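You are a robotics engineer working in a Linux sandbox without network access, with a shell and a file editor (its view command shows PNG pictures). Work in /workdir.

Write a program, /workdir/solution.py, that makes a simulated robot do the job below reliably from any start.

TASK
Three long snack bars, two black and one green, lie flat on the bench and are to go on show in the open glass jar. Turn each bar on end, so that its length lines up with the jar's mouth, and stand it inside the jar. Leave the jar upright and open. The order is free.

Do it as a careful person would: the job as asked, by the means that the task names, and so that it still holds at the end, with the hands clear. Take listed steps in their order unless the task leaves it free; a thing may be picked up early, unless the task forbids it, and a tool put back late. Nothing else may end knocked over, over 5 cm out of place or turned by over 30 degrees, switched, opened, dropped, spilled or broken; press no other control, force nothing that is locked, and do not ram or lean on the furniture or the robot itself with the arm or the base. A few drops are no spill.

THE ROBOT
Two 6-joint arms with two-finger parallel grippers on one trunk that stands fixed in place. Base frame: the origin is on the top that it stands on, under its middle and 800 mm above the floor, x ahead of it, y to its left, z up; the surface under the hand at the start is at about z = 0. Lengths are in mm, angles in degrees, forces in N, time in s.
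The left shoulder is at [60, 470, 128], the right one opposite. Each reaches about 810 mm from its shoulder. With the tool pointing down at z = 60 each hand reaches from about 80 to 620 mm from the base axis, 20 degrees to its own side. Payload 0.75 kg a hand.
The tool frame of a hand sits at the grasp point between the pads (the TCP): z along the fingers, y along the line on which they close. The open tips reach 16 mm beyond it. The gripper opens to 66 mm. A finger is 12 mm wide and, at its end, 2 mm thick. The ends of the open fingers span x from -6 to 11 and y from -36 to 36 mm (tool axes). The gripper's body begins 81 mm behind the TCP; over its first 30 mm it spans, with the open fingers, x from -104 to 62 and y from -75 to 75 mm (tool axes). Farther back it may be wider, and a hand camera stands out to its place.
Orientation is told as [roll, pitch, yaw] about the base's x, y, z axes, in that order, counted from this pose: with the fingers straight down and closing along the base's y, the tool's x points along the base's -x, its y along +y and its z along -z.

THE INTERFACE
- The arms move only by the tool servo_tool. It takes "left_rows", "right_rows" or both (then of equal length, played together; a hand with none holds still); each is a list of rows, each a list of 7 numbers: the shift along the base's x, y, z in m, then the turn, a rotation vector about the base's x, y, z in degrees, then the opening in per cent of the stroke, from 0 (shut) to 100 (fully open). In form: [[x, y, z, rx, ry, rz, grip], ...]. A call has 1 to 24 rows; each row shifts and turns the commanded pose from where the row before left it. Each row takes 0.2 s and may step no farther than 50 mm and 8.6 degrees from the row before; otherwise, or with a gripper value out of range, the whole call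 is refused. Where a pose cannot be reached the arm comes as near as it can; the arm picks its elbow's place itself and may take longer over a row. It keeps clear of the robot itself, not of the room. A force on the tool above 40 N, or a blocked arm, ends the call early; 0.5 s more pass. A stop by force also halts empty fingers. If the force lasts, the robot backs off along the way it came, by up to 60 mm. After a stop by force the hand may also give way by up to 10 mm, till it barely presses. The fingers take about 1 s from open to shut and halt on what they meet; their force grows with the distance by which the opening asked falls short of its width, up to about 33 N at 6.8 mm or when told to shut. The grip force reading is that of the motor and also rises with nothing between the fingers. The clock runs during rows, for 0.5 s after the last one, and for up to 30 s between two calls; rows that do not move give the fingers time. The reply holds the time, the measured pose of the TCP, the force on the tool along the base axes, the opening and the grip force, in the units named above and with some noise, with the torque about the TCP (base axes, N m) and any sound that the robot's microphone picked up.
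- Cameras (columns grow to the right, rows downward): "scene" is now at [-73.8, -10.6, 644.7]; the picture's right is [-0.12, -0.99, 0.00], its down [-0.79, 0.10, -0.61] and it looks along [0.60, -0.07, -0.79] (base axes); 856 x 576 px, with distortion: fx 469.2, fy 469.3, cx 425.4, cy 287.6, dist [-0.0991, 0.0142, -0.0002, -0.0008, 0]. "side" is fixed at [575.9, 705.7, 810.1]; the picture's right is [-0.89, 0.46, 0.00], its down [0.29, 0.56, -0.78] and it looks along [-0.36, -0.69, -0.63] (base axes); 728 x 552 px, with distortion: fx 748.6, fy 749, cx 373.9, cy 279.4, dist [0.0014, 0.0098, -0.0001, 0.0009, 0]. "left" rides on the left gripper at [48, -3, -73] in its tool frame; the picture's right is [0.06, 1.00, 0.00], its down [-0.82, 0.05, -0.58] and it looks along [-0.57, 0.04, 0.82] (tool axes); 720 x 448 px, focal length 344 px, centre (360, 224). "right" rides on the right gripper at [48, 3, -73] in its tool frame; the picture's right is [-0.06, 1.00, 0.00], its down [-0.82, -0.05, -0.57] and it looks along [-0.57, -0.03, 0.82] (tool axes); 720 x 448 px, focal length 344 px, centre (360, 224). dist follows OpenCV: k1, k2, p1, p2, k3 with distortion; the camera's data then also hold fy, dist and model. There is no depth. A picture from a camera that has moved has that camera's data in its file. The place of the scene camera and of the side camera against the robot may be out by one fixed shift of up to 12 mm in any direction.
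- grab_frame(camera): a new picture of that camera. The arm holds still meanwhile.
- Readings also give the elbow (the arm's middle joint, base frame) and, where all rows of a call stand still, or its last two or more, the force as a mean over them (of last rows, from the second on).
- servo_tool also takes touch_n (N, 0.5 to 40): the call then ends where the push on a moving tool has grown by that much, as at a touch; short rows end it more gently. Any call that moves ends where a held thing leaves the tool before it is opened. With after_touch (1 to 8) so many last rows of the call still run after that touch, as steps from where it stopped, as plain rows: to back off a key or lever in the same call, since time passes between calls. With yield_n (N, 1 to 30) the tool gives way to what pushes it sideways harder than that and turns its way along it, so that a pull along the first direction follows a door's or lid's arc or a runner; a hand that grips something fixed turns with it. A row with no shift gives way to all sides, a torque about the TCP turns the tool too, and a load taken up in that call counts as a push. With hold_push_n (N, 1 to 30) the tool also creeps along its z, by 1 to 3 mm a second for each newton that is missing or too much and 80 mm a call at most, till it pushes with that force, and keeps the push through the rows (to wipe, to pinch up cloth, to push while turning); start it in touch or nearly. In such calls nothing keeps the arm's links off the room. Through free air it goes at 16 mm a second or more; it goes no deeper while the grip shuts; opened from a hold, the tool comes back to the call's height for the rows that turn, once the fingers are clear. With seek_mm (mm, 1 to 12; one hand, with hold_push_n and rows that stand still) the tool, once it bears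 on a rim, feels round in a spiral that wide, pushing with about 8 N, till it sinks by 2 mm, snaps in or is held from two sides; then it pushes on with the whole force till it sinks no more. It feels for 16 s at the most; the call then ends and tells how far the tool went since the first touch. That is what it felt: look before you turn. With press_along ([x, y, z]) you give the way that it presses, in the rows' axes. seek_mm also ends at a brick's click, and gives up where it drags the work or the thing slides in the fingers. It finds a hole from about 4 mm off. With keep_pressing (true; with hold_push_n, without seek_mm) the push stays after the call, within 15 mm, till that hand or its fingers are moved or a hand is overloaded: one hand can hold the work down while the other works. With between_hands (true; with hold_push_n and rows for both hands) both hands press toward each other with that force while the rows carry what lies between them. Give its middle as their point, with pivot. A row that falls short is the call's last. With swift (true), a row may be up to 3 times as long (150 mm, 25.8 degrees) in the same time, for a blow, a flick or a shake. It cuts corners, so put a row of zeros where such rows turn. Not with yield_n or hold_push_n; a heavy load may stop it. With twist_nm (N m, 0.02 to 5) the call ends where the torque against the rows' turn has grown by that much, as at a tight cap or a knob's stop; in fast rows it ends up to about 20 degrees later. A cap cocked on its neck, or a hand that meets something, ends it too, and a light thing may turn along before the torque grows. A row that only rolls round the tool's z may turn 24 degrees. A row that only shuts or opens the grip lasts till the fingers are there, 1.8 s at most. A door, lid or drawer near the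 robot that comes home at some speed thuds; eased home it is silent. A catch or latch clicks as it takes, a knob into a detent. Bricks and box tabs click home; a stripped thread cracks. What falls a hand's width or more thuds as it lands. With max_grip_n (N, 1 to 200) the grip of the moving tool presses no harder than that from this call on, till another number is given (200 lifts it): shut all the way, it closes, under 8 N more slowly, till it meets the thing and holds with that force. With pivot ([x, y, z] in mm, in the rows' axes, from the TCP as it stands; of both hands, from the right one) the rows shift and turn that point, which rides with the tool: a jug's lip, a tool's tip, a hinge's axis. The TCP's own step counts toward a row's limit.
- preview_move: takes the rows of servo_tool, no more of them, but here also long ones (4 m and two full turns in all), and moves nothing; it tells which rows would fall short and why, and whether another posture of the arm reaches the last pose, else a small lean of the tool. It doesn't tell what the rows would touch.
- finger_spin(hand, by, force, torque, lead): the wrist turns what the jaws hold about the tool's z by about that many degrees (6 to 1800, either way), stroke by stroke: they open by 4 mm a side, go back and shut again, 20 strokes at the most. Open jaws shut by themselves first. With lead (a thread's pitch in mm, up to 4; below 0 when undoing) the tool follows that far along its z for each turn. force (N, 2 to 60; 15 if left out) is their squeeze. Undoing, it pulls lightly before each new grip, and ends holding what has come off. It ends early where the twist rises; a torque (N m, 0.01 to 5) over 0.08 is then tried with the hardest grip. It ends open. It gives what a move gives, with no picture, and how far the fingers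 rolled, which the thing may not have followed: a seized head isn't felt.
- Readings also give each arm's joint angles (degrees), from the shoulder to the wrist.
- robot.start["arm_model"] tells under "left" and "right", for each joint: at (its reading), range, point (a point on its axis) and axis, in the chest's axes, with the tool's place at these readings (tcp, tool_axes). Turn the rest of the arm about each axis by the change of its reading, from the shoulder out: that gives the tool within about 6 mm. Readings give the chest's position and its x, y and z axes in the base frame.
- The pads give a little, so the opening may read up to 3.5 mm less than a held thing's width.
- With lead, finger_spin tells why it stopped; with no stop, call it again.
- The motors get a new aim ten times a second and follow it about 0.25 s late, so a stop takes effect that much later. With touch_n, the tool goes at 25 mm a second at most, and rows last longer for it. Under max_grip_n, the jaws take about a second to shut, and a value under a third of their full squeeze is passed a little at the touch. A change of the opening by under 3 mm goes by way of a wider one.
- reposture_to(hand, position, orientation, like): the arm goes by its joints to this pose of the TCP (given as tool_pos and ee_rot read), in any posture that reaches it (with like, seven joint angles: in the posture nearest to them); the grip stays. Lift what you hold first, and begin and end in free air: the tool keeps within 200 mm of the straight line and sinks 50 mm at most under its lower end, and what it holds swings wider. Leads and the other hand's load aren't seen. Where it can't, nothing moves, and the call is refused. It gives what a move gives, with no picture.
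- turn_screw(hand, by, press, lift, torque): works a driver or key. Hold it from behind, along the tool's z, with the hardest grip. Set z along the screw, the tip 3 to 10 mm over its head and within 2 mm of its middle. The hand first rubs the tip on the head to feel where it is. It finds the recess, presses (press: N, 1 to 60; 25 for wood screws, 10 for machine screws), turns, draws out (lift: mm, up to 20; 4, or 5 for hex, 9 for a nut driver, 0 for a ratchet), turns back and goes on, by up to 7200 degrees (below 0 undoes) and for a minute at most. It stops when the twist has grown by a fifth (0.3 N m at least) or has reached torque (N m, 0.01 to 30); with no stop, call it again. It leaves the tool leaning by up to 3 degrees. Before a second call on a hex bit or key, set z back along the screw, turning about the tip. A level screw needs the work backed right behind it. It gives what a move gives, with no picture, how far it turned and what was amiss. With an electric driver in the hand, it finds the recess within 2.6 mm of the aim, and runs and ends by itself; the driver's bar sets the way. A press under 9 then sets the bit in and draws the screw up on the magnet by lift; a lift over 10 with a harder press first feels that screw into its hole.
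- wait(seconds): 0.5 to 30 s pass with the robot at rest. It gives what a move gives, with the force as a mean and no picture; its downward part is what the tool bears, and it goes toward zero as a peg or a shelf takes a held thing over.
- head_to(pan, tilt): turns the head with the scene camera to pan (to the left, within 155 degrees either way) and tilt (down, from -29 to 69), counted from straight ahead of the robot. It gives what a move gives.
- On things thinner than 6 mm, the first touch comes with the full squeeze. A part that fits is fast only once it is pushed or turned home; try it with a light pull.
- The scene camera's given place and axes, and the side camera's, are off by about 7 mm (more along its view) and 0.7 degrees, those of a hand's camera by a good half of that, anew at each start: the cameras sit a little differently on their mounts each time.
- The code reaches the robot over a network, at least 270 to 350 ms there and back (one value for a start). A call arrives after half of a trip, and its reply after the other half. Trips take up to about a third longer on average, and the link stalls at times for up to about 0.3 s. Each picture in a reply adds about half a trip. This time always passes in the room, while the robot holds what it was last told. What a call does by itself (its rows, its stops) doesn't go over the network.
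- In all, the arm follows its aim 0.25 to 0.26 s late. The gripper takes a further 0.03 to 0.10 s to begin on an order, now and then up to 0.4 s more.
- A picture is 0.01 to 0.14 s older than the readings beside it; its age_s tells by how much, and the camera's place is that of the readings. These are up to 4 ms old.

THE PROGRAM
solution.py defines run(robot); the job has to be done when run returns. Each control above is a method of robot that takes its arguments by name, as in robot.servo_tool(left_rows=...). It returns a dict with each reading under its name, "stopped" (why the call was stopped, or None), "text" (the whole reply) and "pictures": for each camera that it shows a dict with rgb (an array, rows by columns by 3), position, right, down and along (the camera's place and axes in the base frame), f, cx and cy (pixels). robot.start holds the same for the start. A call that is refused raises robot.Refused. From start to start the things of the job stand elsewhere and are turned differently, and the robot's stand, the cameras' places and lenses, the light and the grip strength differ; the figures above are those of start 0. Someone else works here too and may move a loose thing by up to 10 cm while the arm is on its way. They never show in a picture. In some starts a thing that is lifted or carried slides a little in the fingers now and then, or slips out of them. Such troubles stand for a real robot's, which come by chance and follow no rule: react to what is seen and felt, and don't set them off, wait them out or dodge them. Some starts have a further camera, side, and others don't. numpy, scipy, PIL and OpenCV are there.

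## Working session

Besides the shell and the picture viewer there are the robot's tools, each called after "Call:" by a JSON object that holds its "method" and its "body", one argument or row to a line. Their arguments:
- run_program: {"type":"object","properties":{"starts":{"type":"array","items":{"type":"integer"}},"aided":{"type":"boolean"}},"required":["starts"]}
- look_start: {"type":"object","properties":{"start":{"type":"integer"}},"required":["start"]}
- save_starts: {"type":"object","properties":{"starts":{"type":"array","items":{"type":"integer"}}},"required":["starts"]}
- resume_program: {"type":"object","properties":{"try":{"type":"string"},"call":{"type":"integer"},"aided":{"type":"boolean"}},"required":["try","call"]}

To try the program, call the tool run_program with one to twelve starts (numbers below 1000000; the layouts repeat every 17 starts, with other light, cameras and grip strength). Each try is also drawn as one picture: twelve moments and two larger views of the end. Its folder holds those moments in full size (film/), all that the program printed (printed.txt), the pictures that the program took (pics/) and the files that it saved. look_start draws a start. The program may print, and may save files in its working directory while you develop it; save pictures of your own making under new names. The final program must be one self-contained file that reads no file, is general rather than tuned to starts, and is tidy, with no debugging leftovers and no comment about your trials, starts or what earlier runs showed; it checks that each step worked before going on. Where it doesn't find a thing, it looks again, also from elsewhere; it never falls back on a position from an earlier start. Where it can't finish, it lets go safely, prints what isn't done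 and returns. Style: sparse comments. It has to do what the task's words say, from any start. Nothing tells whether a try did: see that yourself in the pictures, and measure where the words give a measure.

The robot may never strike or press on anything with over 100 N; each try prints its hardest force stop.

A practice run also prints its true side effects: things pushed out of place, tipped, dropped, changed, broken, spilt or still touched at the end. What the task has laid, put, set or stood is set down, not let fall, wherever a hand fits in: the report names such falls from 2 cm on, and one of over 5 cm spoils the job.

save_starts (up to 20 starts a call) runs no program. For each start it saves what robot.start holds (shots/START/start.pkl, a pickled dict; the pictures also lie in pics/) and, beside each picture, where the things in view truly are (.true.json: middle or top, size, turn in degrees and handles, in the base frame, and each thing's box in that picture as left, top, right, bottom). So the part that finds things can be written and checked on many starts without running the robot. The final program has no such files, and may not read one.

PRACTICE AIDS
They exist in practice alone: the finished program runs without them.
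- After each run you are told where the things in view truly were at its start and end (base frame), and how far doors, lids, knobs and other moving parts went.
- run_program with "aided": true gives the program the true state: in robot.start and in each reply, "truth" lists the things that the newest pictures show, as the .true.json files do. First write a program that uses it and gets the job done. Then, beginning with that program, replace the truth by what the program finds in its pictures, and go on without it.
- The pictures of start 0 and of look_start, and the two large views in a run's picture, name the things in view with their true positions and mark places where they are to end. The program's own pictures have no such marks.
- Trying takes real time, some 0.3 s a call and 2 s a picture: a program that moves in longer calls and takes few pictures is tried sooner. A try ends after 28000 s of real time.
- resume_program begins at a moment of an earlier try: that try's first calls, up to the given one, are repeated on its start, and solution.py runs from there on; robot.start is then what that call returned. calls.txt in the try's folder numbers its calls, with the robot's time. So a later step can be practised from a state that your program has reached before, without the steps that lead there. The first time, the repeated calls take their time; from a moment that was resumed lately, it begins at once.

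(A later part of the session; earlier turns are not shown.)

```bash
cd /workdir && sed -n 900,1295p solution.py
```

```text
        self.upright = False
        self.squeeze = 0  # how far the hand may reach into the margin round low things

    def missing(self):
        return list((WANTED - Counter(self.inside)).elements())

    def holder(self):
        return next((arm for arm in self.arms.values() if arm.grasp), None)

    def failures(self, side, what, centre, direction):
        """How often this arm has failed at this very move."""
        count = np.zeros(np.broadcast_shapes(centre.shape, direction.shape)[:-1])
        for old_side, old_what, old_centre, old_direction in self.failed:
            if old_side == side and old_what == what:
                count += (norm(centre - old_centre) < 20) & (norm(direction - old_direction) < 0.3)
        return count

    def park(self):
        for arm in self.arms.values():
            over_jar = self.room.jar is not None and norm(flat(arm.pos - self.room.jar)) < JAR_OUT
            height = JAR_TOP + 135 if over_jar else 130
            if arm.pos[2] < height - 20:
                arm.go(flat(arm.pos) + height * UP, step=20)
            if np.abs(arm.joints - HOME).max() > 12:
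                arm.travel(self.room, HOME)

    # ------------------------------------------------------------ looking

    def scene(self, pan, tilt):
        if (pan, tilt) != self.head:
            self.robot.head_to(pan=pan, tilt=tilt)
            self.head = pan, tilt
        view = View(self.robot.grab_frame(camera='scene')['pictures']['scene'])
        fix, quality = fit_scene_camera(view)
        if quality > 0.6:
            self.scene_fix = fix
        view.pos, view.axes = view.pos + self.scene_fix[:3], view.axes @ turn(2, self.scene_fix[3]).T
        self.eye = view.pos
        return view

    def bars_in(self, view, jar, hidden=False):
        """The bars on the bench; a poor likeness will do for a missing one where the bench was bare."""
        glassy = view.cover(jar_points(jar), 3).astype(np.float32)
        bars = []
        for rating, bar in find_bars(view, hidden):
            if self.inside and sample(glassy, view.project(bar_points(bar))).mean() > 0.6:
                continue
            lacking = self.missing().count(bar.colour) > [other.colour for other in bars].count(bar.colour)
            new = self.heights is not None and not self.heights[cell_of(bar.centre)]
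            if rating > 0.7 or rating > 0.5 and lacking and new:
                bars.append(bar)
        return bars

    def survey(self):
        """Finds the jar and, if it stands, the bars on the bench and the room that is left round them."""
        for head in HEAD_POSES * 2:
            view = self.scene(*head)
            jar, quality = find_jar(view, self.room.jar)
            self.upright = quality > 0.5
            if self.upright:
                break
        else:
            return
        bars = self.bars_in(view, jar)
        heights = height_map(view, jar, bars, bool(self.inside))
        if self.heights is None:
            self.heights = heights
        heights = np.maximum(heights, self.heights)
        shrunk = ndimage.grey_erosion(heights, footprint=disc(self.squeeze / CELL))
        self.room = Room(np.where(heights > 75, heights, shrunk), jar, bars)

    def look_over(self, target):
        """The bars that a hand's camera finds round a place on the bench."""
        poses = placed(overview(), flat(target), turn(2, AZIMUTHS))
        merit = np.array([np.minimum(self.room.margin(side, poses, 25), 10) for side in SIGN])
        if merit.max() < 0:
            return []
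        j, k = np.unravel_index((merit - np.abs(wrap(AZIMUTHS)) / 50 - 99 * (merit < 0)).argmax(), merit.shape)
        arm = list(self.arms.values())[j]
        arm.grip(STROKE)
        arm.travel(self.room, inverse(arm.side, poses.pos[k, 0], poses.axes[k, 0]))
        view = arm.look()
        bars = self.bars_in(view, self.room.jar, arm.fingers_in(view))
        self.park()
        return bars

    def search(self):
        """Looks for bars with the head turned, then with the hands: behind the jar and all over the bench."""
        jar = self.room.jar
        for head in HEAD_POSES[1:]:
            bars = self.bars_in(self.scene(*head), jar)
            if bars:
                return bars
        targets = [(x, y, 0) for y in (150, -150, 420, -420) for x in (200, 420)]
        for target in np.array([jar + 130 * unit(flat(jar - self.eye)), *targets]):
            bars = self.look_over(target)
            if bars:
                return self.look_over(bars[0].centre) or bars
        return []

    # ------------------------------------------------------------ choosing

    def entries(self):
        """For each arm and each direction of the stack: what it costs to go in so, and the extra tilt."""
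        count = min(len(self.inside), 2)
        costs = {}
        for side in SIGN:
            margin = np.array([np.min([way_in_margin(self.room, side, AZIMUTHS, k, extra) for k in range(count, 3)], 0)
                               for extra in STEEP])
            cost = np.where(margin > 0, STEEP[:, None] ** 2 / 4 + np.maximum(12 - margin, 0) / 2, np.inf)
            cost += 20 * self.failures(side, 'stand', self.room.jar, heading(AZIMUTHS))
            if self.inside:
                cost += (wrap(AZIMUTHS - self.stack) / 5) ** 2
            costs[side] = cost.min(0), STEEP[cost.argmin(0)]
        return costs

    def choose(self):
        """Bars with the arm that is to stand them and their axes for a pinch where they lie, the best first."""
        room, entries = self.room, self.entries()
        pinches, cost = {}, np.zeros((len(room.bars), 2, len(AZIMUTHS)))
        for (i, bar), (j, side) in itertools.product(enumerate(room.bars), enumerate(SIGN)):
            axes = flipped(bar)
            margin = PINCH.margin(room, side, bar.centre, axes, bar)
            failures = self.failures(side, PINCH, bar.centre, axes[..., 0])
            price = np.where((margin > 0) & (failures < 2), np.maximum(8 - margin, 0) + 10 * failures, np.inf)
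            pinches[i, j] = axes[price.argmin()] if price.min() < 20 else None
            cost[i, j] = entries[side][0] + min(price.min(), 20)
        if not self.inside:
            self.stack = AZIMUTHS[cost.min(1).sum(0).argmin()]
            cost += (wrap(AZIMUTHS - self.stack) / 5) ** 2
        cost = cost.min(2)
        order = sorted(np.ndindex(cost.shape), key=lambda ij: cost[ij])
        return [(room.bars[i], list(SIGN)[j], pinches[i, j]) for i, j in order if np.isfinite(cost[i, j])]

    def spots_for(self, side, bar):
        """Free places in plain view from which this arm can pinch a bar, and how good they are."""
        centres, axes = staging_spots()
        body = place(np.outer(np.linspace(-55, 55, 5), EX), centres, axes)
        gap = self.room.distance(body, [bar]).min(-1) - 40
        sight = np.min([self.room.distance(body + t * (self.eye - body), [bar]) for t in (0.1, 0.17, 0.24)], (0, -1))
        free = (gap > 0) & (sight > 10) & (self.failures(side, PINCH, centres, axes[..., 0]) == 0)
        centres, axes = centres[free], axes[free]
        margin = np.minimum(np.minimum(PINCH.margin(self.room, side, centres, axes, bar), gap[free]), 25)
        good = margin > min(8, margin.max(initial=0) / 2)
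        return centres[good], axes[good], margin[good]

    def best_spot(self, side, grasp, spots, bar, start, start_axes):
        """The merit, middle and axes of the spot that is best reached with this hold."""
        centres, axes, merit = spots
        if not len(centres):
            return None
        centres, axes, merit = np.tile(centres, (2, 1)), np.concatenate([axes, axes @ turn(2, 180)]), np.tile(merit, 2)
        margin = grasp.level().margin(self.room, side, centres, axes, bar)
        spin = np.abs(wrap(azimuth(axes[..., 0]) - azimuth(start_axes[:, 0])))
        merit = merit + np.minimum(margin, 15) - norm(centres - start) / 25 - spin / 30
        merit[(margin < 2) | (self.failures(side, 'lay', centres, axes[..., 0]) > 0)] = -np.inf
        k = merit.argmax()
        return (merit[k], centres[k], axes[k]) if np.isfinite(merit[k]) else None

    def plan_shift(self, bar, to_side):
        """How to move a bar to where an arm can pinch it: the arm, its grasp and the bar's axes and goal."""
        spots = self.spots_for(to_side, bar)
        plans = []
        for side in SIGN:
            grasps = []
            for grasp in LIFTS:
                for axes, margin in zip(flipped(bar), grasp.margin(self.room, side, bar.centre, flipped(bar), bar)):
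                    if margin > 0 and not self.failures(side, grasp, bar.centre, axes[:, 0]):
                        grasps.append((1.5 * min(margin, 12) - grasp.cost, grasp, axes))
            for merit, grasp, axes in sorted(grasps, key=lambda g: -g[0])[:4]:
                spot = self.best_spot(side, grasp, spots, bar, bar.centre, axes)
                if spot:
                    plans.append((merit + spot[0], side, grasp, axes, spot[1:]))
        return max(plans, key=lambda plan: plan[0])[1:] if plans else None

    def plan_drag(self, bar):
        """How to slide a hemmed-in bar into the open: the arm, its touch, the bar's axes and the shift."""
        shifts = np.concatenate([length * ring(16) for length in (45, 90)])
        gaps = self.room.distance(bar_outline(bar) + np.linspace(0, shifts, 7)[..., None, :], [bar])
        shifts = shifts[(gaps >= np.minimum(gaps[0], 12) - 1).all((0, 2))]
        if not len(shifts):
            return None
        ends = bar.centre + shifts
        room_after = np.max([grasp.margin(self.room, side, ends, axes, bar)
                             for grasp in LIFTS if grasp.cost < 3 for side in SIGN for axes in flipped(bar)], 0)
        merit = 2 * np.clip(room_after, 0, 25) - norm(ends - 280 * EX) / 10 - norm(shifts) / 20
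        plans = []
        for side, grasp, axes in itertools.product(SIGN, DRAGS, flipped(bar)):
            margin = grasp.margin_down(self.room, side, bar.centre, axes, bar)
            if margin > 0 and not self.failures(side, grasp, bar.centre, axes[:, 0]):
                margin = np.minimum(margin, grasp.margin_up(self.room, side, ends, axes, bar))
                plans += [(merit[k] + 1.5 * min(margin[k], 12) - grasp.cost, side, grasp, axes, shifts[k])
                          for k in np.flatnonzero(margin > 0)]
        return max(plans, key=lambda plan: plan[0])[1:] if plans else None

    # ------------------------------------------------------------ handling

    def sight_bar(self, arm, bar, end_on):
        """Where the hand's camera has the bar, and how well it fits."""
        view = arm.look()
        seen, quality = fit_bar(view, bar, [46, 46, 28, 8, 9, 13], FROM_BEHIND if end_on else FROM_ABOVE, 60000)
        if end_on:
            return seen, quality
        if quality < 0.5:
            raised = bar._replace(centre=bar.centre + 7 * UP)
            fits = [fit_bar(view, raised, [40, 40, 12, 0, 0, 20], outline, 20000) for outline in ROLLED]
            seen, quality = max(fits, key=lambda fit: fit[1])
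            seen = seen._replace(centre=seen.centre - 7 * UP)
        return seen._replace(axes=turn(2, azimuth(seen.axes[:, 0]))), quality

    def reach(self, arm, bar, axes, grasp):
        """Looks at a bar from close by and brings the fingers to it."""
        self.trying = arm.side, grasp, bar.centre, axes[:, 0]
        planned, hand = placed(grasp.poses, bar.centre, axes)
        arm.bar = bar._replace(axes=axes)
        arm.grip(STROKE)
        arm.travel(self.room, inverse(arm.side, planned[0], hand[0]))
        arm.settle(planned[1], hand[1], 8, 20)
        seen, quality = self.sight_bar(arm, arm.bar, grasp.end_on)
        pos, hand = placed(grasp.poses, seen.centre, seen.axes)
        # An offset that shows a second time is the arm's own error.
        if quality < 0.5 or norm(pos[3] - planned[3]) > (42 if self.failures(*self.trying) else 30):
            raise Trouble(f'the {bar.colour} bar is not seen where it was')
        if grasp.opening < STROKE:
            arm.grip(grasp.opening)
        arm.settle(pos[2], hand[2], 4)
        if grasp.end_on:
            seen, quality = fit_bar(arm.look(), seen, [9, 9, 7, 4, 5, 5], FROM_BEHIND, 8000)
            if quality < 0.5:
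                raise Trouble(f'the {bar.colour} bar is not seen where it was')
            arm.settle(placed(grasp.poses, seen.centre, seen.axes).pos[3], hand[3], 2.5, 8)
        else:
            arm.touch_down(pos[3], hand[3], 8)

    def drag(self, arm, bar, axes, grasp, shift):
        """Slides a bar over the bench with the shut fingers on its back."""
        self.reach(arm, bar, axes, grasp)
        self.failed.append(self.trying)  # counts only if the bar is found in the same place again
        arm.send(np.zeros((8, 6)), hold_push_n=4)
        arm.go(arm.pos + shift, step=4, hold_push_n=4, press_along=[0, 0, -1])
        arm.go(arm.pos + 110 * UP, step=20)

    def take(self, arm, bar, axes, grasp):
        """Grips a bar and lifts it."""
        self.reach(arm, bar, axes, grasp)
        arm.grip(0)
        if not arm.holds(grasp):
            arm.go(arm.pos + 14 * UP)
            arm.grip(grasp.opening)
            raise Trouble(f'the fingers missed the {bar.colour} bar')
        arm.grasp = grasp
        self.room.bars = [other for other in self.room.bars if other is not bar]
        if self.room.distance(bar_outline(bar)).min() < 15:  # a lid may overhang it
            arm.go(arm.pos + grasp.way_out(self.room, arm.side, bar.centre, axes), step=8)
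        arm.go(arm.pos + 110 * UP, step=20)
        arm.check_hold()

    def lay(self, arm, centre, axes):
        """Sets the held bar down; one that stands on its edge is then nudged from both sides to tip it flat."""
        self.trying = arm.side, 'lay', centre, axes[:, 0]
        grasp = arm.grasp.level()
        pos, hand = placed(grasp.poses, centre, axes)
        arm.travel(self.room, inverse(arm.side, pos[3] + 110 * UP, hand[3]))
        arm.settle(pos[3] + 50 * UP, hand[3], 6, 20)
        arm.touch_down(pos[3], hand[3], 14)
        on_edge = arm.width < BAR_WIDTH - 3
        arm.grip(40 if on_edge else 56)
        if on_edge:
            start = arm.pos + 15 * UP
            for push in (0, 26, -26, -14):
                arm.settle(start + push * axes[:, 1], hand[3], 3, 6)
        arm.go(arm.pos + 120 * UP)

    def put_down(self, arm):
        """Lays the held bar where it can be taken anew, or else back where it was."""
        entries = self.entries()
        for side in sorted(SIGN, key=lambda side: entries[side][0].min()):
            spot = self.best_spot(arm.side, arm.grasp, self.spots_for(side, None), None, arm.bar.centre, arm.bar.axes)
            if spot:
                return self.lay(arm, *spot[1:])
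        self.lay(arm, arm.bar.centre, arm.bar.axes)

    def stand(self, arm):
        """Brings the pinched bar over the jar and stands it inside."""
        cost, extra = self.entries()[arm.side]
        k = (cost + (wrap(AZIMUTHS - self.stack) / 5) ** 2).argmin()
        if not np.isfinite(cost[k]):
            return self.put_down(arm)
        self.trying = arm.side, 'stand', self.room.jar, heading(AZIMUTHS[k])
        slot, mouth, axes = min(len(self.inside), 2), self.room.jar + JAR_TOP * UP, turn(2, AZIMUTHS[k])
        pos, hand = placed(way_in(slot, extra[k]), mouth, axes)
        arm.travel(self.room, inverse(arm.side, pos[0], hand[0]))
        arm.settle(pos[0], hand[0], 10, 20)
        view = arm.look()
        held = Bar(arm.bar.colour, arm.pos + arm.axes @ PINCH.load.pos, arm.axes @ PINCH.load.axes)
        if hides_mouth(view, held, mouth):
            print(f'the {held.colour} bar does not hang upright and is laid back')
            return self.lay(arm, arm.bar.centre, arm.bar.axes)
        way = placed(way_in(slot, extra[k], fit_droop(view, held)), np.zeros(3), axes)
        return self.lower(arm, way, arm.sight_jar(view, mouth, 34))

    def lower(self, arm, way, mouth):
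        """Lowers the bar into the jar by sight, lets go and sees that it is in."""
        try:
            for i, within, step, span in ((1, 4, 20, 22), (2, 4, 10, 15), (3, 2.5, 10, 15)):
                for _ in range(2):
                    expected, pos, hand = arm.aim(way, i, mouth)
                    arm.settle(pos, hand, within, step)
                    mouth = arm.sight_jar(arm.look(), expected, span)
                    if norm(mouth - expected) < 12:
                        break
            mouth, pos, hand = arm.aim(way, 4, mouth)
            arm.go(0.4 * arm.pos + 0.6 * pos, hand, 8)
            arm.go(pos, hand, 5)
        except Trouble as trouble:
            if arm.grasp:
                raise
            print(trouble)
        # After a slip, only a gain in its colour shows that the bar has come down inside.
        colour = arm.bar.colour
        least = 0.02 + (0 if arm.grasp else self.shares[colour])
        self.inside.append(colour)
        arm.let_go()
        for i, step, opening in ((3, 10, arm.opening), (1, 25, BAR_WIDTH + 5), (0, 25, STROKE)):
            if i == 0 or arm.pos[2] < mouth[2] + way.pos[i, 2]:
                mouth, pos, hand = arm.aim(way, i, mouth)
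                arm.opening = opening
                arm.go(pos, hand, step)
        view = arm.look()
        self.shares = contents(view, fit_rim(view, mouth, arm.lean, 15)[0], arm.lean)
        if self.shares[colour] < least:
            self.inside.pop()
            raise Trouble(f'the {colour} bar is not to be seen in the jar')

    def fetch(self):
        """Stands a bar in the jar, or moves one to where it can be pinched."""
        for bar, side, axes in self.choose():
            if axes is not None:
                self.take(self.arms[side], bar, axes, PINCH)
                return self.stand(self.arms[side])
            plan = self.plan_shift(bar, side)
            if plan:
                side, grasp, axes, spot = plan
                self.take(self.arms[side], bar, axes, grasp)
                return self.lay(self.arms[side], *spot)
        for bar in self.room.bars:
            plan = self.plan_drag(bar)
            if plan:
                side, grasp, axes, shift = plan
                return self.drag(self.arms[side], bar, axes, grasp, shift)
        self.squeeze += 6
        raise Trouble('no way was found to take a bar')

    def step(self):
        """Takes stock and makes the next move; returns True when none is left."""
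        self.park()
        self.survey()
        if not self.upright:
            return True
        arm = self.holder()
        if arm:
            return self.stand(arm) if arm.grasp is PINCH else self.put_down(arm)
        if self.missing() and not self.room.bars:
            self.room.bars = self.search()
        if not self.room.bars or self.squeeze > 12:
            return True
        return self.fetch()

    def leave(self):
        """Puts back what is still held and clears the hands away."""
        arm = self.holder()
        if arm:
            self.lay(arm, arm.bar.centre, arm.bar.axes)
        self.park()
        return True

    def repeat(self, move, rounds):
        for _ in range(rounds):
            self.trying = None
            try:
                if move():
                    return
            except (Trouble, self.robot.Refused) as trouble:
                print(trouble)
                if self.trying:
                    self.failed.append(self.trying)


def run(robot):
    job = Job(robot)
    job.repeat(job.step, ROUNDS)
    job.repeat(job.leave, 3)
    if job.missing():
        print('Not done: these bars are not in the jar:', ', '.join(job.missing()))
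    if not job.upright:
        print('Not done: the jar was not seen standing upright.')
```

View /workdir/runs/053_start2073/film.png

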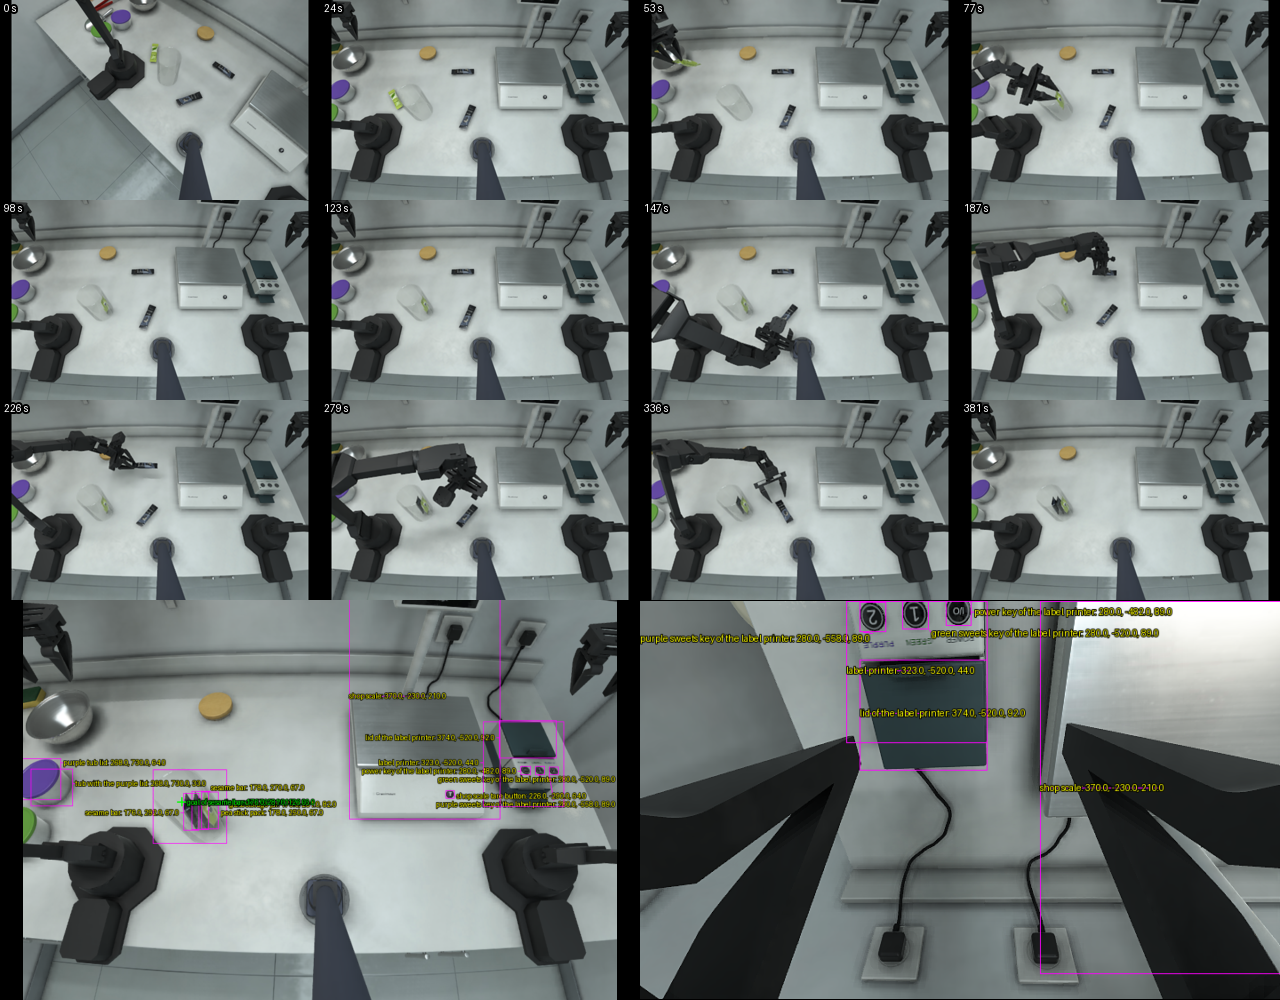

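Call:
{"method": "run_program", "body": {
  "starts": [2077,2078,2079,2080,2081,2082,2083,2084,2085,2086]
}}

```text
start 2077: the program ran to its end; ended at 258 s after 122 calls; force stops 0; side effects: none; picture: runs/054_start2077/film.png
truly, at the start (base frame, mm): sesame bar middle [126.0, -337.0, 10.0], turned 52.0 degrees; glass storage jar middle [206.0, -105.0, 82.0], turned 22.0 degrees; pea stick pack middle [313.0, 64.0, 10.0], turned -147.0 degrees; sesame bar middle [342.0, -365.0, 10.0], turned 147.0 degrees; sweet scoop middle [300.0, 411.0, 21.0], turned 2.0 degrees; green tub lid middle [230.0, 276.0, 64.0], turned -90.0 degrees; purple tub lid middle [370.0, 276.0, 64.0], turned -90.0 degrees; tongs middle [326.0, 590.0, 15.0], turned 0.0 degrees; tub with the green lid middle [230.0, 276.0, 33.0], turned -90.0 degrees; tub with the purple lid middle [370.0, 276.0, 33.0], turned -90.0 degrees; spray bottle middle [440.0, 750.0, 135.0], turned 0.0 degrees; shop scale middle [370.0, -630.0, 210.0], turned -90.0 degrees; white tub lid middle [606.0, 220.0, 494.0], turned -90.0 degrees; steel mixing bowl middle [580.0, 306.0, 40.0], turned -90.0 degrees
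truly, at the end (base frame, mm): sesame bar middle [211.0, -104.0, 66.0], turned -96.0 degrees; glass storage jar middle [204.0, -104.0, 82.0], turned 18.0 degrees; pea stick pack middle [231.0, -109.0, 66.0], turned -96.0 degrees; sesame bar middle [185.0, -107.0, 64.0], turned 90.0 degrees; sweet scoop middle [300.0, 411.0, 21.0], turned 2.0 degrees; shop scale middle [370.0, -630.0, 210.0], turned -90.0 degrees; green tub lid middle [230.0, 276.0, 64.0], turned -90.0 degrees; purple tub lid middle [370.0, 276.0, 64.0], turned -90.0 degrees; tongs middle [326.0, 590.0, 15.0], turned 0.0 degrees; shop scale tare button middle [226.0, -690.0, 64.0], slid to -0.0 (shut 0.0, open 2.0); tub with the green lid middle [230.0, 276.0, 33.0], turned -90.0 degrees; tub with the purple lid middle [370.0, 276.0, 33.0], turned -90.0 degrees; spray bottle middle [440.0, 750.0, 135.0], turned 0.0 degrees; white tub lid middle [606.0, 220.0, 494.0], turned -90.0 degrees; steel mixing bowl middle [580.0, 306.0, 40.0], turned -90.0 degrees; top drawer middle [241.0, 548.0, -112.0], slid to 0.0 (shut 0.0, open 695.0)
truly, parts that move: shop scale tare button slides from 0 (shut) to 2 (open) mm: -0 at the start, -0 to -0 on the way, -0 at the end; top drawer slides from 0 (shut) to 695 (open) mm: 0 at the start, 0 to 0 on the way, 0 at the end; left bench cupboard door turns from 0 (shut) to 108 (open) degrees: 0 at the start, 0 to 0 on the way, 0 at the end

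start 2078: the program ran to its end; ended at 261 s after 127 calls; force stops 0; side effects: none; picture: runs/054_start2078/film.png
truly, at the start (base frame, mm): sesame bar middle [176.0, -141.0, 10.0], turned 120.0 degrees; glass storage jar middle [320.0, -23.0, 82.0], turned -117.0 degrees; pea stick pack middle [278.0, 184.0, 10.0], turned -151.0 degrees; sesame bar middle [415.0, -388.0, 10.0], turned 76.0 degrees; purple tub lid middle [370.0, 367.0, 64.0], turned -90.0 degrees; green tub lid middle [230.0, 367.0, 64.0], turned -90.0 degrees; stock card middle [586.0, 530.0, 430.0], turned -90.0 degrees; sweet scoop middle [300.0, 502.0, 21.0], turned 2.0 degrees; spray bottle trigger middle [403.0, 750.0, 225.0], turned to -0.0 degrees (shut 0.0, open 20.0); ink pad middle [606.0, 375.0, 438.0], turned -90.0 degrees; tub with the purple lid middle [370.0, 367.0, 33.0], turned -90.0 degrees; tub with the green lid middle [230.0, 367.0, 33.0], turned -90.0 degrees; tongs middle [326.0, 590.0, 15.0], turned 0.0 degrees; spray bottle middle [440.0, 750.0, 135.0], turned 0.0 degrees; rubber stamp middle [606.0, 680.0, 469.0], turned -90.0 degrees; steel mixing bowl middle [580.0, 397.0, 40.0], turned -90.0 degrees
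truly, at the end (base frame, mm): sesame bar middle [333.0, -23.0, 67.0], turned -91.0 degrees; glass storage jar middle [320.0, -23.0, 82.0], turned -117.0 degrees; pea stick pack middle [313.0, -23.0, 67.0], turned -91.0 degrees; sesame bar middle [353.0, -23.0, 67.0], turned -91.0 degrees; purple tub lid middle [370.0, 367.0, 64.0], turned -90.0 degrees; green tub lid middle [230.0, 367.0, 64.0], turned -90.0 degrees; shop scale middle [370.0, -630.0, 210.0], turned -90.0 degrees; spray bottle trigger middle [403.0, 750.0, 225.0], turned to -0.0 degrees (shut 0.0, open 20.0); sweet scoop middle [300.0, 502.0, 21.0], turned 2.0 degrees; tub with the purple lid middle [370.0, 367.0, 33.0], turned -90.0 degrees; tub with the green lid middle [230.0, 367.0, 33.0], turned -90.0 degrees; tongs middle [326.0, 590.0, 15.0], turned 0.0 degrees; shop scale tare button middle [226.0, -690.0, 64.0], slid to -0.0 (shut 0.0, open 2.0); spray bottle middle [440.0, 750.0, 135.0], turned 0.0 degrees; steel mixing bowl middle [580.0, 397.0, 40.0], turned -90.0 degrees
truly, parts that move: spray bottle trigger turns from 0 (shut) to 20 (open) degrees: -0 at the start, -0 to -0 on the way, -0 at the end; shop scale tare button slides from 0 (shut) to 2 (open) mm: -0 at the start, -0 to -0 on the way, -0 at the end; top drawer slides from 0 (shut) to 695 (open) mm: 0 at the start, 0 to 0 on the way, 0 at the end; second drawer slides from 0 (shut) to 695 (open) mm: 0 at the start, 0 to 0 on the way, 0 at the end

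start 2079: the program ran to its end; ended at 291 s after 148 calls; force stops 0; side effects: none; picture: runs/054_start2079/film.png
truly, at the start (base frame, mm): sesame bar middle [351.0, -113.0, 10.0], turned 156.0 degrees; glass storage jar middle [191.0, -20.0, 82.0], turned -6.0 degrees; pea stick pack middle [369.0, 246.0, 10.0], turned -70.0 degrees; sesame bar middle [407.0, -261.0, 10.0], turned -168.0 degrees; purple tub lid middle [370.0, 412.0, 64.0], turned -90.0 degrees; green tub lid middle [230.0, 412.0, 64.0], turned -90.0 degrees; ink pad middle [606.0, 425.0, 438.0], turned -90.0 degrees; tub with the purple lid middle [370.0, 412.0, 33.0], turned -90.0 degrees; tub with the green lid middle [230.0, 412.0, 33.0], turned -90.0 degrees; sweet scoop middle [300.0, 547.0, 21.0], turned 2.0 degrees; tongs middle [326.0, 640.0, 15.0], turned 0.0 degrees; spray bottle trigger middle [404.0, 800.0, 225.0], turned to -0.0 degrees (shut 0.0, open 20.0); tub with the white lid middle [606.0, 270.0, 463.0], turned -90.0 degrees; steel mixing bowl middle [580.0, 442.0, 40.0], turned -90.0 degrees; spray bottle middle [440.0, 800.0, 135.0], turned 0.0 degrees
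truly, at the end (base frame, mm): sesame bar middle [184.0, -26.0, 67.0], turned -38.0 degrees; glass storage jar middle [189.0, -19.0, 82.0], turned -5.0 degrees; pea stick pack middle [169.0, -41.0, 67.0], turned -38.0 degrees; sesame bar middle [202.0, -13.0, 69.0], turned -40.0 degrees; ink pad middle [606.0, 425.0, 438.0], turned -90.0 degrees; purple tub lid middle [370.0, 412.0, 64.0], turned -90.0 degrees; green tub lid middle [230.0, 412.0, 64.0], turned -90.0 degrees; shop scale middle [370.0, -580.0, 210.0], turned -90.0 degrees; tub with the purple lid middle [370.0, 412.0, 33.0], turned -90.0 degrees; tub with the green lid middle [230.0, 412.0, 33.0], turned -90.0 degrees; sweet scoop middle [300.0, 547.0, 21.0], turned 2.0 degrees; shop scale tare button middle [226.0, -640.0, 64.0], slid to -0.0 (shut 0.0, open 2.0); spray bottle trigger middle [404.0, 800.0, 225.0], turned to -0.0 degrees (shut 0.0, open 20.0); tub with the white lid middle [606.0, 270.0, 463.0], turned -90.0 degrees; tongs middle [326.0, 640.0, 15.0], turned 0.0 degrees; steel mixing bowl middle [580.0, 442.0, 40.0], turned -90.0 degrees
truly, parts that move: spray bottle trigger turns from 0 (shut) to 20 (open) degrees: -0 at the start, -0 to -0 on the way, -0 at the end; shop scale tare button slides from 0 (shut) to 2 (open) mm: -0 at the start, -0 to -0 on the way, -0 at the end

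start 2080: the program ran to its end; ended at 256 s after 125 calls; force stops 0; side effects: none; picture: runs/054_start2080/film.png
truly, at the start (base frame, mm): sesame bar middle [96.0, -187.0, 10.0], turned 89.0 degrees; glass storage jar middle [237.0, -28.0, 82.0], turned 117.0 degrees; pea stick pack middle [186.0, 197.0, 10.0], turned 6.0 degrees; sesame bar middle [460.0, -295.0, 10.0], turned 82.0 degrees; purple tub lid middle [370.0, 377.0, 64.0], turned -90.0 degrees; green tub lid middle [230.0, 377.0, 64.0], turned -90.0 degrees; sweet scoop middle [300.0, 512.0, 21.0], turned 2.0 degrees; ink pad middle [606.0, 375.0, 438.0], turned -90.0 degrees; tub with the purple lid middle [370.0, 377.0, 33.0], turned -90.0 degrees; tub with the green lid middle [230.0, 377.0, 33.0], turned -90.0 degrees; tongs middle [326.0, 590.0, 15.0], turned 0.0 degrees; spray bottle middle [440.0, 750.0, 135.0], turned 0.0 degrees; steel mixing bowl middle [580.0, 407.0, 40.0], turned -90.0 degrees; tub with the white lid middle [606.0, 220.0, 463.0], turned -90.0 degrees; white tub lid middle [606.0, 220.0, 494.0], turned -90.0 degrees; shop scale middle [370.0, -630.0, 210.0], turned -90.0 degrees
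truly, at the end (base frame, mm): sesame bar middle [246.0, -32.0, 66.0], turned 97.0 degrees; glass storage jar middle [238.0, -29.0, 82.0], turned 116.0 degrees; pea stick pack middle [226.0, -48.0, 66.0], turned 128.0 degrees; sesame bar middle [267.0, -27.0, 66.0], turned -86.0 degrees; purple tub lid middle [370.0, 377.0, 64.0], turned -90.0 degrees; ink pad middle [606.0, 375.0, 438.0], turned -90.0 degrees; green tub lid middle [230.0, 377.0, 64.0], turned -90.0 degrees; shop scale middle [370.0, -630.0, 210.0], turned -90.0 degrees; sweet scoop middle [300.0, 512.0, 21.0], turned 2.0 degrees; tub with the purple lid middle [370.0, 377.0, 33.0], turned -90.0 degrees; tub with the green lid middle [230.0, 377.0, 33.0], turned -90.0 degrees; tongs middle [326.0, 590.0, 15.0], turned 0.0 degrees; shop scale tare button middle [226.0, -690.0, 64.0], slid to -0.0 (shut 0.0, open 2.0); tub with the white lid middle [606.0, 220.0, 463.0], turned -90.0 degrees; spray bottle middle [440.0, 750.0, 135.0], turned 0.0 degrees; white tub lid middle [606.0, 220.0, 494.0], turned -90.0 degrees
truly, parts that move: shop scale tare button slides from 0 (shut) to 2 (open) mm: -0 at the start, -0 to -0 on the way, -0 at the end; top drawer slides from 0 (shut) to 695 (open) mm: 0 at the start, 0 to 0 on the way, 0 at the end; second drawer slides from 0 (shut) to 695 (open) mm: 0 at the start, 0 to 0 on the way, 0 at the end; spray bottle trigger turns from 0 (shut) to 20 (open) degrees: -0 at the start, -0 to -0 on the way, -0 at the end

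start 2081: the program ran to its end; ended at 329 s after 161 calls; force stops 1, the hardest at 40 N; side effects: none; picture: runs/054_start2081/film.png
truly, at the start (base frame, mm): sesame bar middle [302.0, -176.0, 10.0], turned -82.0 degrees; glass storage jar middle [347.0, -39.0, 82.0], turned -15.0 degrees; pea stick pack middle [301.0, 180.0, 10.0], turned -45.0 degrees; sesame bar middle [322.0, -255.0, 10.0], turned 105.0 degrees; ink pad middle [606.0, 475.0, 438.0], turned -90.0 degrees; purple tub lid middle [370.0, 354.0, 64.0], turned -90.0 degrees; green tub lid middle [230.0, 354.0, 64.0], turned -90.0 degrees; sweet scoop middle [300.0, 489.0, 21.0], turned 2.0 degrees; stock card middle [586.0, 630.0, 430.0], turned -90.0 degrees; tub with the purple lid middle [370.0, 354.0, 33.0], turned -90.0 degrees; tub with the green lid middle [230.0, 354.0, 33.0], turned -90.0 degrees; tub with the white lid middle [606.0, 320.0, 463.0], turned -90.0 degrees; white tub lid middle [606.0, 320.0, 494.0], turned -90.0 degrees; tongs middle [326.0, 690.0, 15.0], turned 0.0 degrees; steel mixing bowl middle [580.0, 384.0, 40.0], turned -90.0 degrees; shop scale middle [370.0, -530.0, 210.0], turned -90.0 degrees
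truly, at the end (base frame, mm): sesame bar middle [354.0, -40.0, 66.0], turned 90.0 degrees; glass storage jar middle [347.0, -38.0, 82.0], turned -14.0 degrees; pea stick pack middle [375.0, -39.0, 66.0], turned 89.0 degrees; sesame bar middle [330.0, -50.0, 65.0], turned -78.0 degrees; shop scale middle [370.0, -530.0, 210.0], turned -90.0 degrees; ink pad middle [606.0, 475.0, 438.0], turned -90.0 degrees; purple tub lid middle [370.0, 354.0, 64.0], turned -90.0 degrees; green tub lid middle [230.0, 354.0, 64.0], turned -90.0 degrees; shop scale tare button middle [226.0, -590.0, 64.0], slid to -0.0 (shut 0.0, open 2.0); sweet scoop middle [300.0, 489.0, 21.0], turned 2.0 degrees; stock card middle [586.0, 630.0, 430.0], turned -90.0 degrees; tub with the purple lid middle [370.0, 354.0, 33.0], turned -90.0 degrees; tub with the green lid middle [230.0, 354.0, 33.0], turned -90.0 degrees; tub with the white lid middle [606.0, 320.0, 463.0], turned -90.0 degrees; white tub lid middle [606.0, 320.0, 494.0], turned -90.0 degrees; tongs middle [326.0, 690.0, 15.0], turned 0.0 degrees
truly, parts that move: shop scale tare button slides from 0 (shut) to 2 (open) mm: -0 at the start, -0 to -0 on the way, -0 at the end; power key of the label printer slides from 0 (shut) to 2 (open) mm: -0 at the start, -0 to -0 on the way, -0 at the end
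the right arm stopped: stopped in row 2 (right hand): the force on the tool passed its limit at 40 N (the readings are from after the stop); the commanded pose is now the measured one
the fingers missed the black bar

start 2082: the program ran to its end; ended at 310 s after 152 calls; force stops 0; side effects: none; picture: runs/054_start2082/film.png
truly, at the start (base frame, mm): sesame bar middle [148.0, -268.0, 10.0], turned -167.0 degrees; glass storage jar middle [263.0, -160.0, 82.0], turned 127.0 degrees; pea stick pack middle [245.0, 13.0, 10.0], turned 156.0 degrees; sesame bar middle [432.0, -349.0, 10.0], turned -98.0 degrees; sweet scoop middle [300.0, 396.0, 21.0], turned 2.0 degrees; ink pad middle [606.0, 375.0, 438.0], turned -90.0 degrees; tongs middle [326.0, 590.0, 15.0], turned 0.0 degrees; purple tub lid middle [370.0, 261.0, 64.0], turned -90.0 degrees; green tub lid middle [230.0, 261.0, 64.0], turned -90.0 degrees; tub with the purple lid middle [370.0, 261.0, 33.0], turned -90.0 degrees; tub with the green lid middle [230.0, 261.0, 33.0], turned -90.0 degrees; spray bottle middle [440.0, 750.0, 135.0], turned 0.0 degrees; tub with the white lid middle [606.0, 220.0, 463.0], turned -90.0 degrees; shop scale middle [370.0, -630.0, 210.0], turned -90.0 degrees; steel mixing bowl middle [580.0, 291.0, 40.0], turned -90.0 degrees
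truly, at the end (base frame, mm): sesame bar middle [274.0, -163.0, 67.0], turned -88.0 degrees; glass storage jar middle [263.0, -164.0, 82.0], turned 129.0 degrees; pea stick pack middle [253.0, -163.0, 67.0], turned -87.0 degrees; sesame bar middle [294.0, -163.0, 67.0], turned 92.0 degrees; shop scale middle [370.0, -630.0, 210.0], turned -90.0 degrees; sweet scoop middle [300.0, 396.0, 21.0], turned 2.0 degrees; shop scale tare button middle [226.0, -690.0, 64.0], slid to -0.0 (shut 0.0, open 2.0); purple tub lid middle [370.0, 261.0, 64.0], turned -90.0 degrees; tongs middle [326.0, 590.0, 15.0], turned 0.0 degrees; green tub lid middle [230.0, 261.0, 64.0], turned -90.0 degrees; tub with the purple lid middle [370.0, 261.0, 33.0], turned -90.0 degrees; tub with the green lid middle [230.0, 261.0, 33.0], turned -90.0 degrees; spray bottle middle [440.0, 750.0, 135.0], turned 0.0 degrees
truly, parts that move: shop scale tare button slides from 0 (shut) to 2 (open) mm: -0 at the start, -0 to -0 on the way, -0 at the end; top drawer slides from 0 (shut) to 695 (open) mm: 0 at the start, 0 to 0 on the way, 0 at the end; spray bottle trigger turns from 0 (shut) to 20 (open) degrees: -0 at the start, -0 to -0 on the way, -0 at the end

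start 2083: the program ran to its end; ended at 313 s after 148 calls; force stops 0; side effects: none; picture: runs/054_start2083/film.png
truly, at the start (base frame, mm): sesame bar middle [187.0, -222.0, 10.0], turned 98.0 degrees; glass storage jar middle [213.0, -105.0, 82.0], turned 18.0 degrees; pea stick pack middle [394.0, 85.0, 10.0], turned 110.0 degrees; sesame bar middle [390.0, -298.0, 10.0], turned -86.0 degrees; sweet scoop middle [300.0, 413.0, 21.0], turned 2.0 degrees; purple tub lid middle [370.0, 278.0, 64.0], turned -90.0 degrees; green tub lid middle [230.0, 278.0, 64.0], turned -90.0 degrees; tongs middle [326.0, 640.0, 15.0], turned 0.0 degrees; spray bottle trigger middle [403.0, 800.0, 225.0], turned to -0.0 degrees (shut 0.0, open 20.0); tub with the purple lid middle [370.0, 278.0, 33.0], turned -90.0 degrees; tub with the green lid middle [230.0, 278.0, 33.0], turned -90.0 degrees; tub with the white lid middle [606.0, 270.0, 463.0], turned -90.0 degrees; shop scale middle [370.0, -580.0, 210.0], turned -90.0 degrees; spray bottle middle [440.0, 800.0, 135.0], turned 0.0 degrees; steel mixing bowl middle [580.0, 308.0, 40.0], turned -90.0 degrees
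truly, at the end (base frame, mm): sesame bar middle [220.0, -113.0, 67.0], turned -97.0 degrees; glass storage jar middle [212.0, -106.0, 82.0], turned 19.0 degrees; pea stick pack middle [199.0, -123.0, 67.0], turned -96.0 degrees; sesame bar middle [242.0, -111.0, 67.0], turned 80.0 degrees; shop scale middle [370.0, -580.0, 210.0], turned -90.0 degrees; shop scale tare button middle [226.0, -640.0, 64.0], slid to -0.0 (shut 0.0, open 2.0); sweet scoop middle [300.0, 413.0, 21.0], turned 2.0 degrees; purple tub lid middle [370.0, 278.0, 64.0], turned -90.0 degrees; green tub lid middle [230.0, 278.0, 64.0], turned -90.0 degrees; tub with the white lid middle [606.0, 270.0, 463.0], turned -90.0 degrees; spray bottle trigger middle [403.0, 800.0, 225.0], turned to -0.0 degrees (shut 0.0, open 20.0); tongs middle [326.0, 640.0, 15.0], turned 0.0 degrees; tub with the purple lid middle [370.0, 278.0, 33.0], turned -90.0 degrees; tub with the green lid middle [230.0, 278.0, 33.0], turned -90.0 degrees; spray bottle middle [440.0, 800.0, 135.0], turned 0.0 degrees
truly, parts that move: spray bottle trigger turns from 0 (shut) to 20 (open) degrees: -0 at the start, -0 to -0 on the way, -0 at the end; shop scale tare button slides from 0 (shut) to 2 (open) mm: -0 at the start, -0 to -0 on the way, -0 at the end

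start 2084: the program ran to its end; ended at 304 s after 144 calls; force stops 0; side effects: none; picture: runs/054_start2084/film.png
truly, at the start (base frame, mm): sesame bar middle [80.0, 109.0, 10.0], turned 112.0 degrees; glass storage jar middle [148.0, 265.0, 82.0], turned -168.0 degrees; pea stick pack middle [241.0, 458.0, 10.0], turned -37.0 degrees; sesame bar middle [412.0, 42.0, 10.0], turned -8.0 degrees; power key of the label printer middle [280.0, -482.0, 89.0], slid to -0.0 (shut 0.0, open 2.0); green sweets key of the label printer middle [280.0, -520.0, 89.0], slid to -0.0 (shut 0.0, open 2.0); lid of the label printer middle [374.0, -520.0, 92.0], turned to -0.0 degrees (shut 0.0, open 105.0); purple sweets key of the label printer middle [280.0, -558.0, 89.0], slid to -0.0 (shut 0.0, open 2.0); label printer middle [323.0, -520.0, 44.0], turned -90.0 degrees; shop scale tare button middle [226.0, -290.0, 64.0], slid to -0.0 (shut 0.0, open 2.0); shop scale middle [370.0, -230.0, 210.0], turned -90.0 degrees; lid middle [550.0, 320.0, 13.0], turned -90.0 degrees; label printer cord middle [609.0, -571.0, 24.0]
truly, at the end (base frame, mm): sesame bar middle [147.0, 256.0, 66.0], turned -18.0 degrees; glass storage jar middle [147.0, 265.0, 82.0], turned -168.0 degrees; pea stick pack middle [161.0, 274.0, 66.0], turned -19.0 degrees; sesame bar middle [139.0, 237.0, 66.0], turned 162.0 degrees; power key of the label printer middle [280.0, -482.0, 89.0], slid to -0.0 (shut 0.0, open 2.0); green sweets key of the label printer middle [280.0, -520.0, 89.0], slid to -0.0 (shut 0.0, open 2.0); lid of the label printer middle [374.0, -520.0, 92.0], turned to -0.0 degrees (shut 0.0, open 105.0); purple sweets key of the label printer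 middle [280.0, -558.0, 89.0], slid to -0.0 (shut 0.0, open 2.0); label printer middle [323.0, -520.0, 44.0], turned -90.0 degrees; shop scale tare button middle [226.0, -290.0, 64.0], slid to -0.0 (shut 0.0, open 2.0); shop scale middle [370.0, -230.0, 210.0], turned -90.0 degrees; purple tub lid middle [319.0, 730.0, 64.0], turned -90.0 degrees; green tub lid middle [179.0, 730.0, 64.0], turned -90.0 degrees; tub with the purple lid middle [319.0, 730.0, 33.0], turned -90.0 degrees; tub with the green lid middle [179.0, 730.0, 33.0], turned -90.0 degrees; lid middle [550.0, 320.0, 13.0], turned -90.0 degrees
truly, parts that move: power key of the label printer slides from 0 (shut) to 2 (open) mm: -0 at the start, -0 to -0 on the way, -0 at the end; green sweets key of the label printer slides from 0 (shut) to 2 (open) mm: -0 at the start, -0 to -0 on the way, -0 at the end; lid of the label printer turns from 0 (shut) to 105 (open) degrees: -0 at the start, -0 to -0 on the way, -0 at the end; purple sweets key of the label printer slides from 0 (shut) to 2 (open) mm: -0 at the start, -0 to -0 on the way, -0 at the end; shop scale tare button slides from 0 (shut) to 2 (open) mm: -0 at the start, -0 to -0 on the way, -0 at the end; left bench cupboard door turns from 0 (shut) to 108 (open) degrees: 0 at the start, 0 to 0 on the way, 0 at the end
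the black bar is not seen where it was

start 2085: the program ran to its end; ended at 462 s after 211 calls; force stops 0; side effects: none; picture: runs/054_start2085/film.png
truly, at the start (base frame, mm): sesame bar middle [220.0, -351.0, 10.0], turned -57.0 degrees; glass storage jar middle [308.0, -126.0, 82.0], turned 72.0 degrees; pea stick pack middle [121.0, 29.0, 10.0], turned 171.0 degrees; sesame bar middle [395.0, -422.0, 10.0], turned 65.0 degrees; spray bottle trigger middle [403.0, 700.0, 225.0], turned to -0.0 degrees (shut 0.0, open 20.0); stock card middle [586.0, 480.0, 430.0], turned -90.0 degrees; purple tub lid middle [370.0, 322.0, 64.0], turned -90.0 degrees; green tub lid middle [230.0, 322.0, 64.0], turned -90.0 degrees; sweet scoop middle [300.0, 457.0, 21.0], turned 2.0 degrees; tongs middle [326.0, 540.0, 15.0], turned 0.0 degrees; ink pad middle [606.0, 325.0, 438.0], turned -90.0 degrees; tub with the purple lid middle [370.0, 322.0, 33.0], turned -90.0 degrees; tub with the green lid middle [230.0, 322.0, 33.0], turned -90.0 degrees; spray bottle middle [440.0, 700.0, 135.0], turned 0.0 degrees; steel mixing bowl middle [580.0, 352.0, 40.0], turned -90.0 degrees; top drawer middle [241.0, 498.0, -112.0], slid to 0.0 (shut 0.0, open 695.0)
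truly, at the end (base frame, mm): sesame bar middle [318.0, -127.0, 67.0], turned 93.0 degrees; glass storage jar middle [308.0, -127.0, 82.0], turned 73.0 degrees; pea stick pack middle [294.0, -110.0, 66.0], turned -84.0 degrees; sesame bar middle [338.0, -124.0, 67.0], turned 93.0 degrees; stock card middle [586.0, 480.0, 430.0], turned -90.0 degrees; spray bottle trigger middle [403.0, 700.0, 225.0], turned to -0.0 degrees (shut 0.0, open 20.0); ink pad middle [606.0, 325.0, 438.0], turned -90.0 degrees; purple tub lid middle [370.0, 322.0, 64.0], turned -90.0 degrees; green tub lid middle [230.0, 322.0, 64.0], turned -90.0 degrees; shop scale middle [370.0, -680.0, 210.0], turned -90.0 degrees; sweet scoop middle [300.0, 457.0, 21.0], turned 2.0 degrees; tongs middle [326.0, 540.0, 15.0], turned 0.0 degrees; tub with the purple lid middle [370.0, 322.0, 33.0], turned -90.0 degrees; tub with the green lid middle [230.0, 322.0, 33.0], turned -90.0 degrees; spray bottle middle [440.0, 700.0, 135.0], turned 0.0 degrees; tub with the white lid middle [606.0, 170.0, 463.0], turned -90.0 degrees
truly, parts that move: spray bottle trigger turns from 0 (shut) to 20 (open) degrees: -0 at the start, -0 to -0 on the way, -0 at the end; top drawer slides from 0 (shut) to 695 (open) mm: 0 at the start, 0 to 0 on the way, 0 at the end; shop scale tare button slides from 0 (shut) to 2 (open) mm: -0 at the start, -0 to -0 on the way, -0 at the end
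the right arm stopped: stopped in row 6 (right hand): the held thing left the tool; the commanded pose is now the measured one
the right arm stopped: stopped in row 6 (right hand): the held thing left the tool; the commanded pose is now the measured one

start 2086: the program ran to its end; ended at 255 s after 125 calls; force stops 0; side effects: none; picture: runs/054_start2086/film.png
truly, at the start (base frame, mm): sesame bar middle [187.0, -281.0, 10.0], turned -164.0 degrees; glass storage jar middle [389.0, -143.0, 82.0], turned -52.0 degrees; pea stick pack middle [291.0, 61.0, 10.0], turned 128.0 degrees; sesame bar middle [283.0, -399.0, 10.0], turned 66.0 degrees; spray bottle trigger middle [403.0, 700.0, 225.0], turned to -0.0 degrees (shut 0.0, open 20.0); stock card middle [586.0, 480.0, 430.0], turned -90.0 degrees; tongs middle [326.0, 540.0, 15.0], turned 0.0 degrees; sweet scoop middle [300.0, 339.0, 21.0], turned 2.0 degrees; ink pad middle [606.0, 325.0, 438.0], turned -90.0 degrees; spray bottle middle [440.0, 700.0, 135.0], turned 0.0 degrees; rubber stamp middle [606.0, 630.0, 469.0], turned -90.0 degrees; purple tub lid middle [370.0, 204.0, 64.0], turned -90.0 degrees; green tub lid middle [230.0, 204.0, 64.0], turned -90.0 degrees; tub with the purple lid middle [370.0, 204.0, 33.0], turned -90.0 degrees; tub with the green lid middle [230.0, 204.0, 33.0], turned -90.0 degrees; shop scale middle [370.0, -680.0, 210.0], turned -90.0 degrees
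truly, at the end (base frame, mm): sesame bar middle [395.0, -142.0, 66.0], turned 89.0 degrees; glass storage jar middle [389.0, -142.0, 82.0], turned -55.0 degrees; pea stick pack middle [417.0, -143.0, 66.0], turned -91.0 degrees; sesame bar middle [373.0, -155.0, 65.0], turned -77.0 degrees; spray bottle trigger middle [403.0, 700.0, 225.0], turned to -0.0 degrees (shut 0.0, open 20.0); stock card middle [586.0, 480.0, 430.0], turned -90.0 degrees; tongs middle [326.0, 540.0, 15.0], turned 0.0 degrees; sweet scoop middle [300.0, 339.0, 21.0], turned 2.0 degrees; ink pad middle [606.0, 325.0, 438.0], turned -90.0 degrees; shop scale middle [370.0, -680.0, 210.0], turned -90.0 degrees; spray bottle middle [440.0, 700.0, 135.0], turned 0.0 degrees; rubber stamp middle [606.0, 630.0, 469.0], turned -90.0 degrees; purple tub lid middle [370.0, 204.0, 64.0], turned -90.0 degrees; green tub lid middle [230.0, 204.0, 64.0], turned -90.0 degrees; shop scale tare button middle [226.0, -740.0, 64.0], slid to -0.0 (shut 0.0, open 2.0); tub with the purple lid middle [370.0, 204.0, 33.0], turned -90.0 degrees
truly, parts that move: spray bottle trigger turns from 0 (shut) to 20 (open) degrees: -0 at the start, -0 to -0 on the way, -0 at the end; shop scale tare button slides from 0 (shut) to 2 (open) mm: -0 at the start, -0 to -0 on the way, -0 at the end
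```

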